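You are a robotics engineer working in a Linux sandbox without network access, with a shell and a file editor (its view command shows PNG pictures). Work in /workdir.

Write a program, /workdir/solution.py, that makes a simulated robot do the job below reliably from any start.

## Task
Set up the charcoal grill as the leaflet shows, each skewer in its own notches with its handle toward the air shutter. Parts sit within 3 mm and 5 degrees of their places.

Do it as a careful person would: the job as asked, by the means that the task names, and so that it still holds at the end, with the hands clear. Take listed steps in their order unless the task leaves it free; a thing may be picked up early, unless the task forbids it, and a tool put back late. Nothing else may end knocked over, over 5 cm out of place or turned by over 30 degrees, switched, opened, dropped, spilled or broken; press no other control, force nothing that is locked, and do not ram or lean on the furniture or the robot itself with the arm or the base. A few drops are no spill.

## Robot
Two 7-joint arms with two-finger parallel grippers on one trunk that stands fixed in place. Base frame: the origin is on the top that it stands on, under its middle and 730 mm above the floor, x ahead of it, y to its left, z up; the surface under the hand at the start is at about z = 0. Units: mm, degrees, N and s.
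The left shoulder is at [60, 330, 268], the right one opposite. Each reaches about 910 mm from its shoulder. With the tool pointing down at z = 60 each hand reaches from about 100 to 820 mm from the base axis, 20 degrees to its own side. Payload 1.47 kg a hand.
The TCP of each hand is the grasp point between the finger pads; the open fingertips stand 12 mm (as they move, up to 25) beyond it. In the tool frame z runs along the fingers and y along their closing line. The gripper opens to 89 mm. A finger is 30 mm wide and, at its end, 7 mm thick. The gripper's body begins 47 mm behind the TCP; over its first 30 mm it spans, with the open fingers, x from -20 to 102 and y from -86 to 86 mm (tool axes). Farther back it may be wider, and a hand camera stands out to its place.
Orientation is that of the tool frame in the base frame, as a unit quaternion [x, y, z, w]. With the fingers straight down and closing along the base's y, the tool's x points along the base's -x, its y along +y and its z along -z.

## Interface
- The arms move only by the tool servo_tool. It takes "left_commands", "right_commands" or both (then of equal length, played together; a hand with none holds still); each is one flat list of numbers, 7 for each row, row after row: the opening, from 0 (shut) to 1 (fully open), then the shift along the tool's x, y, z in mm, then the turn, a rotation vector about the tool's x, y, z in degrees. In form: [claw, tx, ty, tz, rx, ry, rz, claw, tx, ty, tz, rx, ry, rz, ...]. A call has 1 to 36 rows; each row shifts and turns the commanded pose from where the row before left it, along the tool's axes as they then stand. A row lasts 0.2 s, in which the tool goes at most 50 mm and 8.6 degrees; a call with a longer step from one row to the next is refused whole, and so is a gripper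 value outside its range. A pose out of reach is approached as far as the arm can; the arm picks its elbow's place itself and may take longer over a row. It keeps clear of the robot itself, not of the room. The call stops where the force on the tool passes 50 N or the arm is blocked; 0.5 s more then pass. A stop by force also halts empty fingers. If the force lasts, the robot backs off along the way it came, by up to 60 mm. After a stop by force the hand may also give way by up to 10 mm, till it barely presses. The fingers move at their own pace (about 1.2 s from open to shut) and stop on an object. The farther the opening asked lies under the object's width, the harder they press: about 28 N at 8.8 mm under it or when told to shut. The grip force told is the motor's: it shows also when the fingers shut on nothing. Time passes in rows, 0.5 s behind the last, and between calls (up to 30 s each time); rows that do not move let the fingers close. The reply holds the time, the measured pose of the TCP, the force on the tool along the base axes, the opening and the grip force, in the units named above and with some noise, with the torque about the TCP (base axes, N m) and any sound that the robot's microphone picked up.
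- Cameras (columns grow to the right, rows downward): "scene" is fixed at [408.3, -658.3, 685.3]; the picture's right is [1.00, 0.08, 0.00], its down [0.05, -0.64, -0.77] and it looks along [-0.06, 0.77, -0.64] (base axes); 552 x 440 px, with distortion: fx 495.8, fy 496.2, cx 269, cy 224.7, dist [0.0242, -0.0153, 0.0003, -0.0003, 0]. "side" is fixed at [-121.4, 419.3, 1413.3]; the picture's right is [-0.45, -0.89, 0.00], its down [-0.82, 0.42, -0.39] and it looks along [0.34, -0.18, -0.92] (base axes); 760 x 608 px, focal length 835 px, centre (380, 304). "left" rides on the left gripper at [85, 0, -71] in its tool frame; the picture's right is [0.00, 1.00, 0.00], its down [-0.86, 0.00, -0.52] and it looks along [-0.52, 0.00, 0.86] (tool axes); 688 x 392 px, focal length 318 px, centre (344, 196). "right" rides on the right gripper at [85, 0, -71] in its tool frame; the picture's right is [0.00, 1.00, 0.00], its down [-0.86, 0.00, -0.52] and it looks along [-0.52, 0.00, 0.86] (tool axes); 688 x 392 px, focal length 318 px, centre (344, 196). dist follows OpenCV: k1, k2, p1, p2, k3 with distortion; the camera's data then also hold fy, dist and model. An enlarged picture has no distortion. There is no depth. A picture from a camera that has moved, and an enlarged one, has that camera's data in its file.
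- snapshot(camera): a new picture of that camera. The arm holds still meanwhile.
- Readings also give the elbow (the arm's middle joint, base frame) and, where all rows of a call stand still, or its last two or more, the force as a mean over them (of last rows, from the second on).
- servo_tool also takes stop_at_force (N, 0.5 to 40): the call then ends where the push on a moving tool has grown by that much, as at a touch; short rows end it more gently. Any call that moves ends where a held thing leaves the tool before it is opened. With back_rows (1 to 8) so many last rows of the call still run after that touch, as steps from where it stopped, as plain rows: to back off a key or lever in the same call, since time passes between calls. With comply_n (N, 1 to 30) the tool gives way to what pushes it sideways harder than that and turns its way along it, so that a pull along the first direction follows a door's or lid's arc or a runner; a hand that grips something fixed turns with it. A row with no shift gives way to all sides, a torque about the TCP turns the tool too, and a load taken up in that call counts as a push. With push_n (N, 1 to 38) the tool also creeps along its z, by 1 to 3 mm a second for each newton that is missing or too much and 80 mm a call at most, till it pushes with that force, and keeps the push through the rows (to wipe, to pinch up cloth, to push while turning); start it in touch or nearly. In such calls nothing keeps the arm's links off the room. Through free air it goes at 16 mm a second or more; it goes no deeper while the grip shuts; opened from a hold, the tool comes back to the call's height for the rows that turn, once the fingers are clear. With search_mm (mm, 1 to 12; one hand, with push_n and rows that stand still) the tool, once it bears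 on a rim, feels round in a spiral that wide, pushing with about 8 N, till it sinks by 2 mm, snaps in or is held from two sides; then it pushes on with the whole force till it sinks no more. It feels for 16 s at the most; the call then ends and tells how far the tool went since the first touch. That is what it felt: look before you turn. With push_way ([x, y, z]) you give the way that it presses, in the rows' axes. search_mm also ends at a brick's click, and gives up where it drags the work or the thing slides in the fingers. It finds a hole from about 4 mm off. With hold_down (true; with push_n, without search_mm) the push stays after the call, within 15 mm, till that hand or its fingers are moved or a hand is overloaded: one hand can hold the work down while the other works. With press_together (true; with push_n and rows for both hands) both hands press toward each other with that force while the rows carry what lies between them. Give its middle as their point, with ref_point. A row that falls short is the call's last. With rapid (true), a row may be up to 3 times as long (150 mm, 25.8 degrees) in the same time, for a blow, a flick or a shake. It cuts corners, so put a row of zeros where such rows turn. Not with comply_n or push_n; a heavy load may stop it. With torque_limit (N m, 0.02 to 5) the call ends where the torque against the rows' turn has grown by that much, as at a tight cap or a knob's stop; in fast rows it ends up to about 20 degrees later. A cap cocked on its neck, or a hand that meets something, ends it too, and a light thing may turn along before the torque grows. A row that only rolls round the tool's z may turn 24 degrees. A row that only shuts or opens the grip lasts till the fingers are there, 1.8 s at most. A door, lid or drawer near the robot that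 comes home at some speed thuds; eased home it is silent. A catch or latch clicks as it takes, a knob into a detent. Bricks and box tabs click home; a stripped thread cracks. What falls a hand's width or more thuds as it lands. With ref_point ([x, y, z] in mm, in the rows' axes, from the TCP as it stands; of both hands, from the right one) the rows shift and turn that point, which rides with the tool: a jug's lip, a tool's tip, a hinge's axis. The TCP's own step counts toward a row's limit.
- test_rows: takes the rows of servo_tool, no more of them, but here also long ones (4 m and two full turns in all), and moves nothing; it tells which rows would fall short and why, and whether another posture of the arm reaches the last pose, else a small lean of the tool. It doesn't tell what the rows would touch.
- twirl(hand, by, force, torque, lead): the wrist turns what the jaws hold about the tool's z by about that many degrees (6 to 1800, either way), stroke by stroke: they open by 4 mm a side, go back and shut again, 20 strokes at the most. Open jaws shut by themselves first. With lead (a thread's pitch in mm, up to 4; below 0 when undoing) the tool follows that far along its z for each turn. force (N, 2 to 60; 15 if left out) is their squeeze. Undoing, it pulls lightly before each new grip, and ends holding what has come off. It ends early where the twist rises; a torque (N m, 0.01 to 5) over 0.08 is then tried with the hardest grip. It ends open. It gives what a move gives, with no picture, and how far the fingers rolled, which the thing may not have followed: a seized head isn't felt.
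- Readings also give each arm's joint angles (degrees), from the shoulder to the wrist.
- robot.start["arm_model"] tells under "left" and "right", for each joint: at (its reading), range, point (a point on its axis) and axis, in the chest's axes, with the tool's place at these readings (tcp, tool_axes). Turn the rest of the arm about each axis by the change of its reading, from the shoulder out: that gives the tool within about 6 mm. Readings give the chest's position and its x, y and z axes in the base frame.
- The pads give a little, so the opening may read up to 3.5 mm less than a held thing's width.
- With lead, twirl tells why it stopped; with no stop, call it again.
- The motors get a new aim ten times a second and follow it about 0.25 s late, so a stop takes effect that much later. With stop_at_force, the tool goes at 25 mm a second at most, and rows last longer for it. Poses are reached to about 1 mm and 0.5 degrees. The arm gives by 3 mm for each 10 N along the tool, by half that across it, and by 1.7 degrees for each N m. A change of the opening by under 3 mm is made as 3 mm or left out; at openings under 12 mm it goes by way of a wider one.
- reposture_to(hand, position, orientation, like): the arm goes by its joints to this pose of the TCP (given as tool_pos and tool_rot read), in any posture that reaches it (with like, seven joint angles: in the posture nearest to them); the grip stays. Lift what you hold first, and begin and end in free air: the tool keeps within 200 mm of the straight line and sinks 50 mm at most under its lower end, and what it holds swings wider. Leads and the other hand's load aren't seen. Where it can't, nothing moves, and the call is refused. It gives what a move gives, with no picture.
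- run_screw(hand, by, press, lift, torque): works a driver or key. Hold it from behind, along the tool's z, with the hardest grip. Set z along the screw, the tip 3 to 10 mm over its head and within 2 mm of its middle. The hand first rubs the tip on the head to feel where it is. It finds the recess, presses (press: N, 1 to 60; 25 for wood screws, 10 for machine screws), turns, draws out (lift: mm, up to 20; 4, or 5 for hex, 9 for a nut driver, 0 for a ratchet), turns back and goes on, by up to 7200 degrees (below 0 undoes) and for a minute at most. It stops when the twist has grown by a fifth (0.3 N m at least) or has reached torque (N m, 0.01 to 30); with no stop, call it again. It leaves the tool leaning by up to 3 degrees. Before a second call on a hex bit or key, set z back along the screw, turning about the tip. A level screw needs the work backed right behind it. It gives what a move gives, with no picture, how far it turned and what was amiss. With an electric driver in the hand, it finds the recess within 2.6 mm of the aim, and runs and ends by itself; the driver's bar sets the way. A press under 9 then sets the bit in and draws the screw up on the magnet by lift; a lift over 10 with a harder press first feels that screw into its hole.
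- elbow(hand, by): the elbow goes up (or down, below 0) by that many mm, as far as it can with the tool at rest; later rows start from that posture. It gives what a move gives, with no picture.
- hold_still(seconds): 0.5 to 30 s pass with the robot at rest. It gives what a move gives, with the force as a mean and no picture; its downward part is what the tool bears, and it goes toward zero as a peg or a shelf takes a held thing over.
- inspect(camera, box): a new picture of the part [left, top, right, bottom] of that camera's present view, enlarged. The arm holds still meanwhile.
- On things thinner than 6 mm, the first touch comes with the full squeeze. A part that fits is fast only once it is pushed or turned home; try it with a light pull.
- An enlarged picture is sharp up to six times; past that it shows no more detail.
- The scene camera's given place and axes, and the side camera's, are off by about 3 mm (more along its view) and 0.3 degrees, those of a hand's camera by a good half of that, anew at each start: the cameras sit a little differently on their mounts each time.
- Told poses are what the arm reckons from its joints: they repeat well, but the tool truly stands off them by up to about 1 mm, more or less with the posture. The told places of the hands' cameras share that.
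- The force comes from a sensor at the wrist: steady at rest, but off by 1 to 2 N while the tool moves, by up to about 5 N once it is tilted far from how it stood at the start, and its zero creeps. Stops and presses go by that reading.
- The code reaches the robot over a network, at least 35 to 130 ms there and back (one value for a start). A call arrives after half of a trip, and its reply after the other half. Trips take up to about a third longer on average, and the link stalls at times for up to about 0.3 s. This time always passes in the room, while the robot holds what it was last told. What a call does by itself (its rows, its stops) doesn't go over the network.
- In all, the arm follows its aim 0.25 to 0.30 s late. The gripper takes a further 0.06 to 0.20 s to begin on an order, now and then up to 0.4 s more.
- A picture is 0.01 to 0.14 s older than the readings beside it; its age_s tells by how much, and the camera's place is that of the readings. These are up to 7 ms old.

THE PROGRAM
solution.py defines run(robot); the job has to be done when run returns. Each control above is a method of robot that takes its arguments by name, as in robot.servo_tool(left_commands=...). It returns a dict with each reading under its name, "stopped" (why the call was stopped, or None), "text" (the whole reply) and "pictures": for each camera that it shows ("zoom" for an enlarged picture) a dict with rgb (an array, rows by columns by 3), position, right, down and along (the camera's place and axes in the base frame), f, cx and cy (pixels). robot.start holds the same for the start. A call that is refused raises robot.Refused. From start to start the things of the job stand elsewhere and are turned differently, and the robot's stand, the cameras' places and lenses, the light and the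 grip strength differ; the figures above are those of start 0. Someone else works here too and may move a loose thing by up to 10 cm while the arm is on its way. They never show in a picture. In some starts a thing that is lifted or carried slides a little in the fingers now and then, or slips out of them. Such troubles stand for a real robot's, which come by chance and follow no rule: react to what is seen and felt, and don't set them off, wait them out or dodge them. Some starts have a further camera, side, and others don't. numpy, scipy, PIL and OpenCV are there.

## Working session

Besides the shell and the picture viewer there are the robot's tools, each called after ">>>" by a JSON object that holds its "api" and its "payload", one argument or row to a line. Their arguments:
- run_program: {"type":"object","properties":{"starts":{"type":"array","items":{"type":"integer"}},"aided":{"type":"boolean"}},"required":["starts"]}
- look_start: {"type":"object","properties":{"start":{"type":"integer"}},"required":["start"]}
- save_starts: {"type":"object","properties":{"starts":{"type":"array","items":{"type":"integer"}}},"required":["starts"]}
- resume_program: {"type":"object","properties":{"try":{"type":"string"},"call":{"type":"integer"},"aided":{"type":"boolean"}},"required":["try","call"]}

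Start 0 reads:
clock: 0.0
left_tool_pos: [365.3, 141.2, 348.6]
left_tool_rot: [0.0, 1.0, 0.0, 0.0]
left_ft_force: [0.0, 0.0, 0.0]
left_moment: [0.0, 0.0, 0.0]
left_grip_width: 88.8
left_grip_force: 0.1
left_joint angles: [61.3, -25.5, -22.9, 119.4, -9.7, 84.3, -138.6]
left_elbow: [38.0, 412.0, 552.9]
right_tool_pos: [362.4, -148.3, 374.4]
right_tool_rot: [0.0, 1.0, 0.0, 0.0]
right_ft_force: [0.0, 0.0, 0.0]
right_moment: [0.0, 0.0, 0.0]
right_grip_width: 88.8
right_grip_force: 0.2
right_joint angles: [60.6, -25.9, -22.1, 115.6, -9.4, 88.7, -139.2]
right_elbow: [35.9, -413.0, 552.9]
chest position: [-0.0, -0.0, 268.0]
chest axes: [[1.0, 0.0, 0.0], [0.0, 1.0, 0.0], [0.0, 0.0, 1.0]]
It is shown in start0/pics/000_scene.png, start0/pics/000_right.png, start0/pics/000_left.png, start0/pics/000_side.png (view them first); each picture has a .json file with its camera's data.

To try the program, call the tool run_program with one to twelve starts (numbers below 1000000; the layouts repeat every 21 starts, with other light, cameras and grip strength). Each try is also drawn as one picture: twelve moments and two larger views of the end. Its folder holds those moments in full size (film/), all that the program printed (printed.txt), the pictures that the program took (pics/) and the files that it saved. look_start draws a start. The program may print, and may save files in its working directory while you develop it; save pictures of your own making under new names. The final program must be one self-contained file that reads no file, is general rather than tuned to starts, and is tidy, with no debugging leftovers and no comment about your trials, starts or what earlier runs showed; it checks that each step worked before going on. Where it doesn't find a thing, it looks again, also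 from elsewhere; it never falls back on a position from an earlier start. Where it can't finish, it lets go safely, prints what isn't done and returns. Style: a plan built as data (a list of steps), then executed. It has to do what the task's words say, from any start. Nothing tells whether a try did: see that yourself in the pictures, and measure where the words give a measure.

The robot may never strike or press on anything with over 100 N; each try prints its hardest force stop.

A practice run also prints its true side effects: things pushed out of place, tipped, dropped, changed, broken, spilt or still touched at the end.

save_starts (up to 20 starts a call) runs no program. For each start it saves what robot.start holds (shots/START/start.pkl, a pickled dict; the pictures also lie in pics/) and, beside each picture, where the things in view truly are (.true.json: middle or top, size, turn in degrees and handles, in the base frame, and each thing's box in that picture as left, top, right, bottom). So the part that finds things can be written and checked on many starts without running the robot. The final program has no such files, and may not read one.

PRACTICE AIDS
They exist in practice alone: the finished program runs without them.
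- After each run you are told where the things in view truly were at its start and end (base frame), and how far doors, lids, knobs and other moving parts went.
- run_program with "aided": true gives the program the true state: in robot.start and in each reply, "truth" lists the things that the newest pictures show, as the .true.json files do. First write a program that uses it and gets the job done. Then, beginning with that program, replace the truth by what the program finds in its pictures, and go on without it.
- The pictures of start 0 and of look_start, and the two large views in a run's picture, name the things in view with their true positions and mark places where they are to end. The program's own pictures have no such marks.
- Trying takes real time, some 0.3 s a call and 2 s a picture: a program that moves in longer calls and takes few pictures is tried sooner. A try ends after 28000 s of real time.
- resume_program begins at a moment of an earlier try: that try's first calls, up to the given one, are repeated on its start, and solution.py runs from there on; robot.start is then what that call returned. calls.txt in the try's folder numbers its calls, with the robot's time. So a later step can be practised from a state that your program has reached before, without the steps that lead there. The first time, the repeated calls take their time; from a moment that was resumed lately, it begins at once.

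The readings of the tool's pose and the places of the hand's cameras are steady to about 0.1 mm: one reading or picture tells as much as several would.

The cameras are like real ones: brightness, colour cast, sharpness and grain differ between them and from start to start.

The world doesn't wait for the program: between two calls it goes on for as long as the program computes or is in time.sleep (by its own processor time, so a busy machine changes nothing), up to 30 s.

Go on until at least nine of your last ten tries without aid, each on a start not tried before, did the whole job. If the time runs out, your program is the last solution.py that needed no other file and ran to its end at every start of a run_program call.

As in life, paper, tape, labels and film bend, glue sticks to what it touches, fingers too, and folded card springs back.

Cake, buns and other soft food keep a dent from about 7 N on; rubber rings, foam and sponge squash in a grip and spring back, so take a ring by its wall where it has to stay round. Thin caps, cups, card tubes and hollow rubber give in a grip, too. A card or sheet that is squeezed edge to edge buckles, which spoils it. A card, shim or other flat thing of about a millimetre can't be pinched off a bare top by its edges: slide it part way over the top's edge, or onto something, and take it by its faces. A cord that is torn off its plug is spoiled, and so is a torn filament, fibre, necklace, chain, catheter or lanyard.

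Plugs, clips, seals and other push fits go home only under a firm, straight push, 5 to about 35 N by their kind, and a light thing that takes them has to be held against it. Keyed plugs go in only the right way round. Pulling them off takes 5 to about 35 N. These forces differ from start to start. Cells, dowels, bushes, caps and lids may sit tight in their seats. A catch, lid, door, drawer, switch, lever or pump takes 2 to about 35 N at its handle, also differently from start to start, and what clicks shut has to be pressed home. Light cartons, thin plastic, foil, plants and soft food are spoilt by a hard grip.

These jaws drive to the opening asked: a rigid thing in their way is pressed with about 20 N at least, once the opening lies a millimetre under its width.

```bash
cd /workdir; ls -laR . | head -60; nproc; free -g; python3 -c "import sys, numpy, scipy, cv2; print(sys.version, numpy.__version__, scipy.__version__, cv2.__version__)"
```

```text
.:
total 16
drwxr-xr-x  4 agent agent 4096 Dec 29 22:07 .
drwxr-xr-x 22 root  root  4096 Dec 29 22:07 ..
drwxr-xr-x  2 agent agent 4096 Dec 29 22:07 pics
drwxr-xr-x  3 agent agent 4096 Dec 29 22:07 start0

./pics:
total 8
drwxr-xr-x 2 agent agent 4096 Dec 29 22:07 .
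drwxr-xr-x 4 agent agent 4096 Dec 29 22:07 ..

./start0:
total 12
drwxr-xr-x 3 agent agent 4096 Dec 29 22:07 .
drwxr-xr-x 4 agent agent 4096 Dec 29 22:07 ..
drwxr-xr-x 2 agent agent 4096 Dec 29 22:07 pics

./start0/pics:
total 1748
drwxr-xr-x 2 agent agent   4096 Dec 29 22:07 .
drwxr-xr-x 3 agent agent   4096 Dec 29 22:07 ..
-rw-r--r-- 1 agent agent    192 Jan  1  1970 000_left.json
-rw-r--r-- 1 agent agent 369570 Jan  1  1970 000_left.png
-rw-r--r-- 1 agent agent    188 Jan  1  1970 000_right.json
-rw-r--r-- 1 agent agent 371393 Jan  1  1970 000_right.png
-rw-r--r-- 1 agent agent    272 Jan  1  1970 000_scene.json
-rw-r--r-- 1 agent agent 369664 Jan  1  1970 000_scene.png
-rw-r--r-- 1 agent agent    198 Jan  1  1970 000_side.json
-rw-r--r-- 1 agent agent 646988 Jan  1  1970 000_side.png
2
               total        used        free      shared  buff/cache   available
Mem:               3           0           3           0           0           3
Swap:              0           0           0
3.13.15 (main, Aug  5 2026, 12:25:43) [GCC 15.3.0] 2.3.5 1.16.1 4.12.0
```

View /workdir/start0/pics/000_scene.png

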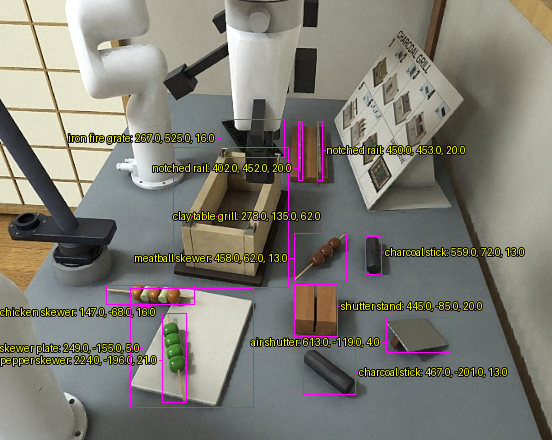

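View /workdir/start0/pics/000_right.png

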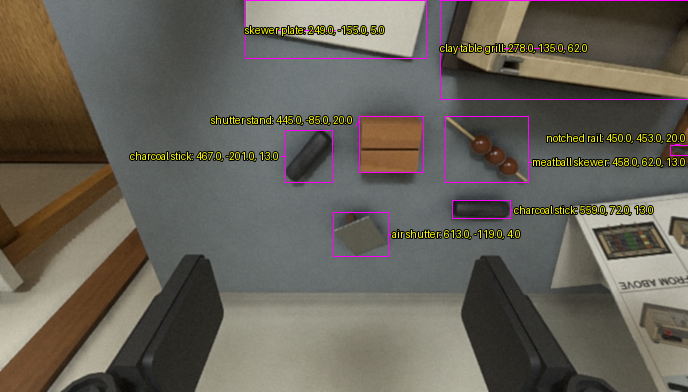

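View /workdir/start0/pics/000_left.png

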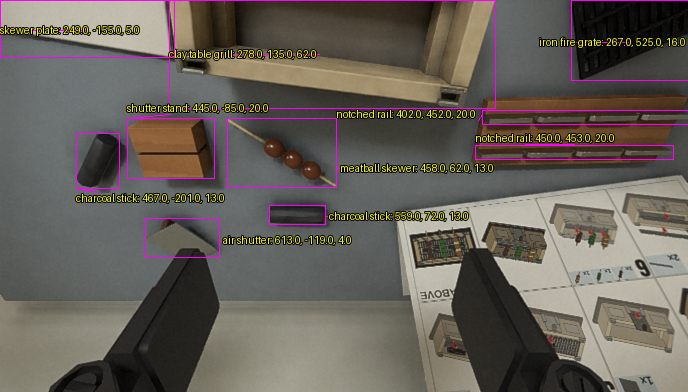

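View /workdir/start0/pics/000_side.png

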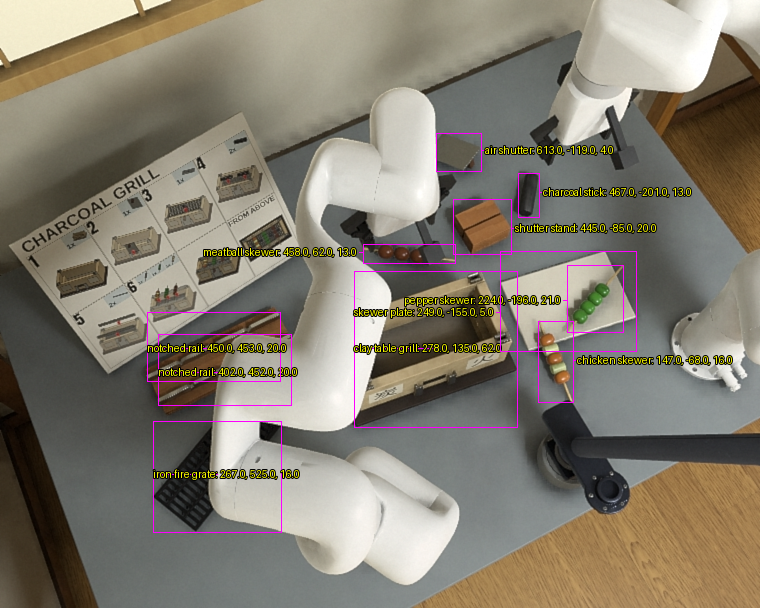

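>>> {"api": "save_starts", "payload": {
  "starts": [0,1,2,3,4,5,6,7,8,9,10,11,12,13,14,15,16,17,18,19]
}}

```text
shots/0: start.pkl, pics/000_scene.true.json, pics/000_right.true.json, pics/000_left.true.json, pics/000_side.true.json
shots/1: start.pkl, pics/000_scene.true.json, pics/000_right.true.json, pics/000_left.true.json, pics/000_side.true.json
shots/2: start.pkl, pics/000_scene.true.json, pics/000_right.true.json, pics/000_left.true.json, pics/000_side.true.json
shots/3: start.pkl, pics/000_scene.true.json, pics/000_right.true.json, pics/000_left.true.json, pics/000_side.true.json
shots/4: start.pkl, pics/000_scene.true.json, pics/000_right.true.json, pics/000_left.true.json, pics/000_side.true.json
shots/5: start.pkl, pics/000_scene.true.json, pics/000_right.true.json, pics/000_left.true.json, pics/000_side.true.json
shots/6: start.pkl, pics/000_scene.true.json, pics/000_right.true.json, pics/000_left.true.json, pics/000_side.true.json
shots/7: start.pkl, pics/000_scene.true.json, pics/000_right.true.json, pics/000_left.true.json, pics/000_side.true.json
shots/8: start.pkl, pics/000_scene.true.json, pics/000_right.true.json, pics/000_left.true.json, pics/000_side.true.json
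shots/9: start.pkl, pics/000_scene.true.json, pics/000_right.true.json, pics/000_left.true.json, pics/000_side.true.json
shots/10: start.pkl, pics/000_scene.true.json, pics/000_right.true.json, pics/000_left.true.json, pics/000_side.true.json
shots/11: start.pkl, pics/000_scene.true.json, pics/000_right.true.json, pics/000_left.true.json, pics/000_side.true.json
shots/12: start.pkl, pics/000_scene.true.json, pics/000_right.true.json, pics/000_left.true.json, pics/000_side.true.json
shots/13: start.pkl, pics/000_scene.true.json, pics/000_right.true.json, pics/000_left.true.json, pics/000_side.true.json
shots/14: start.pkl, pics/000_scene.true.json, pics/000_right.true.json, pics/000_left.true.json, pics/000_side.true.json
shots/15: start.pkl, pics/000_scene.true.json, pics/000_right.true.json, pics/000_left.true.json, pics/000_side.true.json
shots/16: start.pkl, pics/000_scene.true.json, pics/000_right.true.json, pics/000_left.true.json, pics/000_side.true.json
shots/17: start.pkl, pics/000_scene.true.json, pics/000_right.true.json, pics/000_left.true.json, pics/000_side.true.json
shots/18: start.pkl, pics/000_scene.true.json, pics/000_right.true.json, pics/000_left.true.json, pics/000_side.true.json
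shots/19: start.pkl, pics/000_scene.true.json, pics/000_right.true.json, pics/000_left.true.json, pics/000_side.true.json
```

```bash
cd /workdir; cat start0/pics/*.json; pip list 2>/dev/null; which gcc g++ cc
```

```text
{"position": [279.7, 141.1, 420.4], "right": [0.0002, 1.0, 0.0008], "down": [0.8563, -0.0005, 0.5166], "along": [0.5166, 0.0006, -0.8563], "f": 317.7, "cx": 344.0, "cy": 196.0, "age_s": 0.025}{"position": [277.0, -149.6, 445.4], "right": [0.001, 1.0, 0.0013], "down": [0.856, -0.0015, 0.517], "along": [0.517, 0.0006, -0.856], "f": 317.7, "cx": 344.0, "cy": 196.0, "age_s": 0.024}{"position": [408.3, -658.3, 685.3], "right": [0.997, 0.0768, 0.0], "down": [0.0493, -0.6394, -0.7673], "along": [-0.0589, 0.765, -0.6413], "f": 495.8, "cx": 269.0, "cy": 224.7, "fy": 496.2, "dist": [0.0242, -0.0153, 0.0003, -0.0003, 0], "model": "radial", "age_s": 0.025}{"position": [-121.4, 419.3, 1413.3], "right": [-0.4546, -0.8907, 0.0], "down": [-0.8219, 0.4196, -0.3852], "along": [0.3431, -0.1751, -0.9228], "f": 835.2, "cx": 380.0, "cy": 304.0, "age_s": 0.044}which: no gcc in (/usr/local/sbin:/usr/local/bin:/usr/sbin:/usr/bin:/sbin:/bin)
which: no g++ in (/usr/local/sbin:/usr/local/bin:/usr/sbin:/usr/bin:/sbin:/bin)
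which: no cc in (/usr/local/sbin:/usr/local/bin:/usr/sbin:/usr/bin:/sbin:/bin)
```

>>> {"api": "save_starts", "payload": {
  "starts": [20,21,22,23,24,25,26,27,28,29,30,31,32,33,34,35,36,37,38,39]
}}

```text
shots/20: start.pkl, pics/000_scene.true.json, pics/000_right.true.json, pics/000_left.true.json, pics/000_side.true.json
shots/21: start.pkl, pics/000_scene.true.json, pics/000_right.true.json, pics/000_left.true.json, pics/000_side.true.json
shots/22: start.pkl, pics/000_scene.true.json, pics/000_right.true.json, pics/000_left.true.json, pics/000_side.true.json
shots/23: start.pkl, pics/000_scene.true.json, pics/000_right.true.json, pics/000_left.true.json, pics/000_side.true.json
shots/24: start.pkl, pics/000_scene.true.json, pics/000_right.true.json, pics/000_left.true.json, pics/000_side.true.json
shots/25: start.pkl, pics/000_scene.true.json, pics/000_right.true.json, pics/000_left.true.json, pics/000_side.true.json
shots/26: start.pkl, pics/000_scene.true.json, pics/000_right.true.json, pics/000_left.true.json, pics/000_side.true.json
shots/27: start.pkl, pics/000_scene.true.json, pics/000_right.true.json, pics/000_left.true.json, pics/000_side.true.json
shots/28: start.pkl, pics/000_scene.true.json, pics/000_right.true.json, pics/000_left.true.json, pics/000_side.true.json
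shots/29: start.pkl, pics/000_scene.true.json, pics/000_right.true.json, pics/000_left.true.json, pics/000_side.true.json
shots/30: start.pkl, pics/000_scene.true.json, pics/000_right.true.json, pics/000_left.true.json, pics/000_side.true.json
shots/31: start.pkl, pics/000_scene.true.json, pics/000_right.true.json, pics/000_left.true.json, pics/000_side.true.json
shots/32: start.pkl, pics/000_scene.true.json, pics/000_right.true.json, pics/000_left.true.json, pics/000_side.true.json
shots/33: start.pkl, pics/000_scene.true.json, pics/000_right.true.json, pics/000_left.true.json, pics/000_side.true.json
shots/34: start.pkl, pics/000_scene.true.json, pics/000_right.true.json, pics/000_left.true.json, pics/000_side.true.json
shots/35: start.pkl, pics/000_scene.true.json, pics/000_right.true.json, pics/000_left.true.json, pics/000_side.true.json
shots/36: start.pkl, pics/000_scene.true.json, pics/000_right.true.json, pics/000_left.true.json, pics/000_side.true.json
shots/37: start.pkl, pics/000_scene.true.json, pics/000_right.true.json, pics/000_left.true.json, pics/000_side.true.json
shots/38: start.pkl, pics/000_scene.true.json, pics/000_right.true.json, pics/000_left.true.json, pics/000_side.true.json
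shots/39: start.pkl, pics/000_scene.true.json, pics/000_right.true.json, pics/000_left.true.json, pics/000_side.true.json
```

```bash
cd /workdir; ls shots/0 shots/0/pics; cat shots/0/pics/000_scene.true.json; echo; python3 -c "
import pickle
s=pickle.load(open('shots/0/start.pkl','rb'))
for k,v in s.items():
    if k=='pictures':
        for c,p in v.items(): print(c,{a:(b if a!='rgb' else b.shape) for a,b in p.items()})
    else: print(k,repr(v))
"; python3 -m pip list 2>/dev/null; ls /usr/local/lib/python3.13/site-packages
```

```text
shots/0:
pics
start.pkl

shots/0/pics:
000_left.json
000_left.png
000_left.true.json
000_right.json
000_right.png
000_right.true.json
000_scene.json
000_scene.png
000_scene.true.json
000_side.json
000_side.png
000_side.true.json
{"time_s": 0.0, "things": [{"name": "clay table grill", "centre": [278.0, 135.0, 62.0], "size": [300.0, 172.0, 123.0], "yaw": -97.0, "tilt": 0, "foot_top_z": [0.0, 123.0], "box": [173, 147, 288, 287]}, {"name": "iron fire grate", "centre": [267.0, 525.0, 16.0], "size": [230.0, 95.0, 32.0], "yaw": 117.0, "tilt": 0, "foot_top_z": [0.0, 32.0], "box": [221, 119, 284, 157]}, {"name": "air shutter", "centre": [613.0, -119.0, 4.0], "size": [64.0, 26.0, 92.0], "yaw": -63.0, "tilt": 73, "foot_top_z": [-21.0, 30.0], "box": [386, 317, 449, 352]}, {"name": "notched rail", "centre": [402.0, 452.0, 20.0], "size": [250.0, 6.0, 24.0], "yaw": -89.0, "tilt": 0, "foot_top_z": [8.0, 32.0], "box": [298, 121, 302, 180]}, {"name": "charcoal stick", "centre": [559.0, 72.0, 13.0], "size": [84.0, 26.0, 26.0], "yaw": -92.0, "tilt": 0, "foot_top_z": [0.0, 26.0], "box": [365, 236, 381, 274]}, {"name": "notched rail", "centre": [450.0, 453.0, 20.0], "size": [250.0, 6.0, 24.0], "yaw": -89.0, "tilt": 0, "foot_top_z": [8.0, 32.0], "box": [317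, 121, 322, 180]}, {"name": "charcoal stick", "centre": [467.0, -201.0, 13.0], "size": [84.0, 26.0, 26.0], "yaw": -40.0, "tilt": 0, "foot_top_z": [0.0, 26.0], "box": [303, 349, 355, 394]}, {"name": "chicken skewer", "centre": [147.0, -68.0, 16.0], "size": [25.0, 172.0, 25.0], "yaw": -98.0, "tilt": 7, "foot_top_z": [-7.0, 39.0], "box": [106, 285, 194, 304]}, {"name": "pepper skewer", "centre": [224.0, -196.0, 21.0], "size": [25.0, 172.0, 25.0], "yaw": 22.0, "tilt": 0, "foot_top_z": [9.0, 34.0], "box": [162, 313, 186, 402]}, {"name": "meatball skewer", "centre": [458.0, 62.0, 13.0], "size": [25.0, 172.0, 25.0], "yaw": -35.0, "tilt": 0, "foot_top_z": [0.0, 25.0], "box": [294, 233, 346, 281]}, {"name": "shutter stand", "centre": [445.0, -85.0, 20.0], "size": [80.0, 70.0, 40.0], "yaw": -90.0, "tilt": 0, "foot_top_z": [0.0, 40.0], "box": [294, 284, 337, 336]}, {"name": "skewer plate", "centre": [249.0, -155.0, 5.0], "size": [210.0, 140.0, 9.0], "yaw": -99.0, "tilt": 0, "foot_top_z": [0.0, 9.0], "box": [130, 288, 253, 407]}]}
stopped None
text 'clock: 0.0\nleft_tool_pos: [365.3, 141.2, 348.6]\nleft_tool_rot: [0.0, 1.0, 0.0, 0.0]\nleft_ft_force: [0.0, 0.0, 0.0]\nleft_moment: [0.0, 0.0, 0.0]\nleft_grip_width: 88.8\nleft_grip_force: 0.1\nleft_joint angles: [61.3, -25.5, -22.9, 119.4, -9.7, 84.3, -138.6]\nleft_elbow: [38.0, 412.0, 552.9]\nright_tool_pos: [362.4, -148.3, 374.4]\nright_tool_rot: [0.0, 1.0, 0.0, 0.0]\nright_ft_force: [0.0, 0.0, 0.0]\nright_moment: [0.0, 0.0, 0.0]\nright_grip_width: 88.8\nright_grip_force: 0.2\nright_joint angles: [60.6, -25.9, -22.1, 115.6, -9.4, 88.7, -139.2]\nright_elbow: [35.9, -413.0, 552.9]\nchest position: [-0.0, -0.0, 268.0]\nchest axes: [[1.0, 0.0, 0.0], [0.0, 1.0, 0.0], [0.0, 0.0, 1.0]]'
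clock 0.0
left_tool_pos [365.3, 141.2, 348.6]
left_tool_rot [0.0, 1.0, 0.0, 0.0]
left_ft_force [0.0, 0.0, 0.0]
left_moment [0.0, 0.0, 0.0]
left_grip_width 88.8
left_grip_force 0.1
left_joint angles [61.3, -25.5, -22.9, 119.4, -9.7, 84.3, -138.6]
left_elbow [38.0, 412.0, 552.9]
right_tool_pos [362.4, -148.3, 374.4]
right_tool_rot [0.0, 1.0, 0.0, 0.0]
right_ft_force [0.0, 0.0, 0.0]
right_moment [0.0, 0.0, 0.0]
right_grip_width 88.8
right_grip_force 0.2
right_joint angles [60.6, -25.9, -22.1, 115.6, -9.4, 88.7, -139.2]
right_elbow [35.9, -413.0, 552.9]
chest position [-0.0, -0.0, 268.0]
chest axes [[1.0, 0.0, 0.0], [0.0, 1.0, 0.0], [0.0, 0.0, 1.0]]
scene {'position': array([ 408.3, -658.3,  685.3]), 'right': array([0.997 , 0.0768, 0.    ]), 'down': array([ 0.0493, -0.6394, -0.7673]), 'along': array([-0.0589,  0.765 , -0.6413]), 'f': 495.8, 'cx': 269.0, 'cy': 224.7, 'fy': 496.2, 'dist': array([ 0.0242, -0.0153,  0.0003, -0.0003,  0.    ]), 'model': 'radial', 'age_s': 0.025, 'rgb': (440, 552, 3)}
right {'position': array([ 277. , -149.6,  445.4]), 'right': array([0.001 , 1.    , 0.0013]), 'down': array([ 0.856 , -0.0015,  0.517 ]), 'along': array([ 5.17e-01,  6.00e-04, -8.56e-01]), 'f': 317.7, 'cx': 344.0, 'cy': 196.0, 'age_s': 0.024, 'rgb': (392, 688, 3)}
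left {'position': array([279.7, 141.1, 420.4]), 'right': array([2.e-04, 1.e+00, 8.e-04]), 'down': array([ 8.563e-01, -5.000e-04,  5.166e-01]), 'along': array([ 5.166e-01,  6.000e-04, -8.563e-01]), 'f': 317.7, 'cx': 344.0, 'cy': 196.0, 'age_s': 0.025, 'rgb': (392, 688, 3)}
side {'position': array([-121.4,  419.3, 1413.3]), 'right': array([-0.4546, -0.8907,  0.    ]), 'down': array([-0.8219,  0.4196, -0.3852]), 'along': array([ 0.3431, -0.1751, -0.9228]), 'f': 835.2, 'cx': 380.0, 'cy': 304.0, 'age_s': 0.044, 'rgb': (608, 760, 3)}
```

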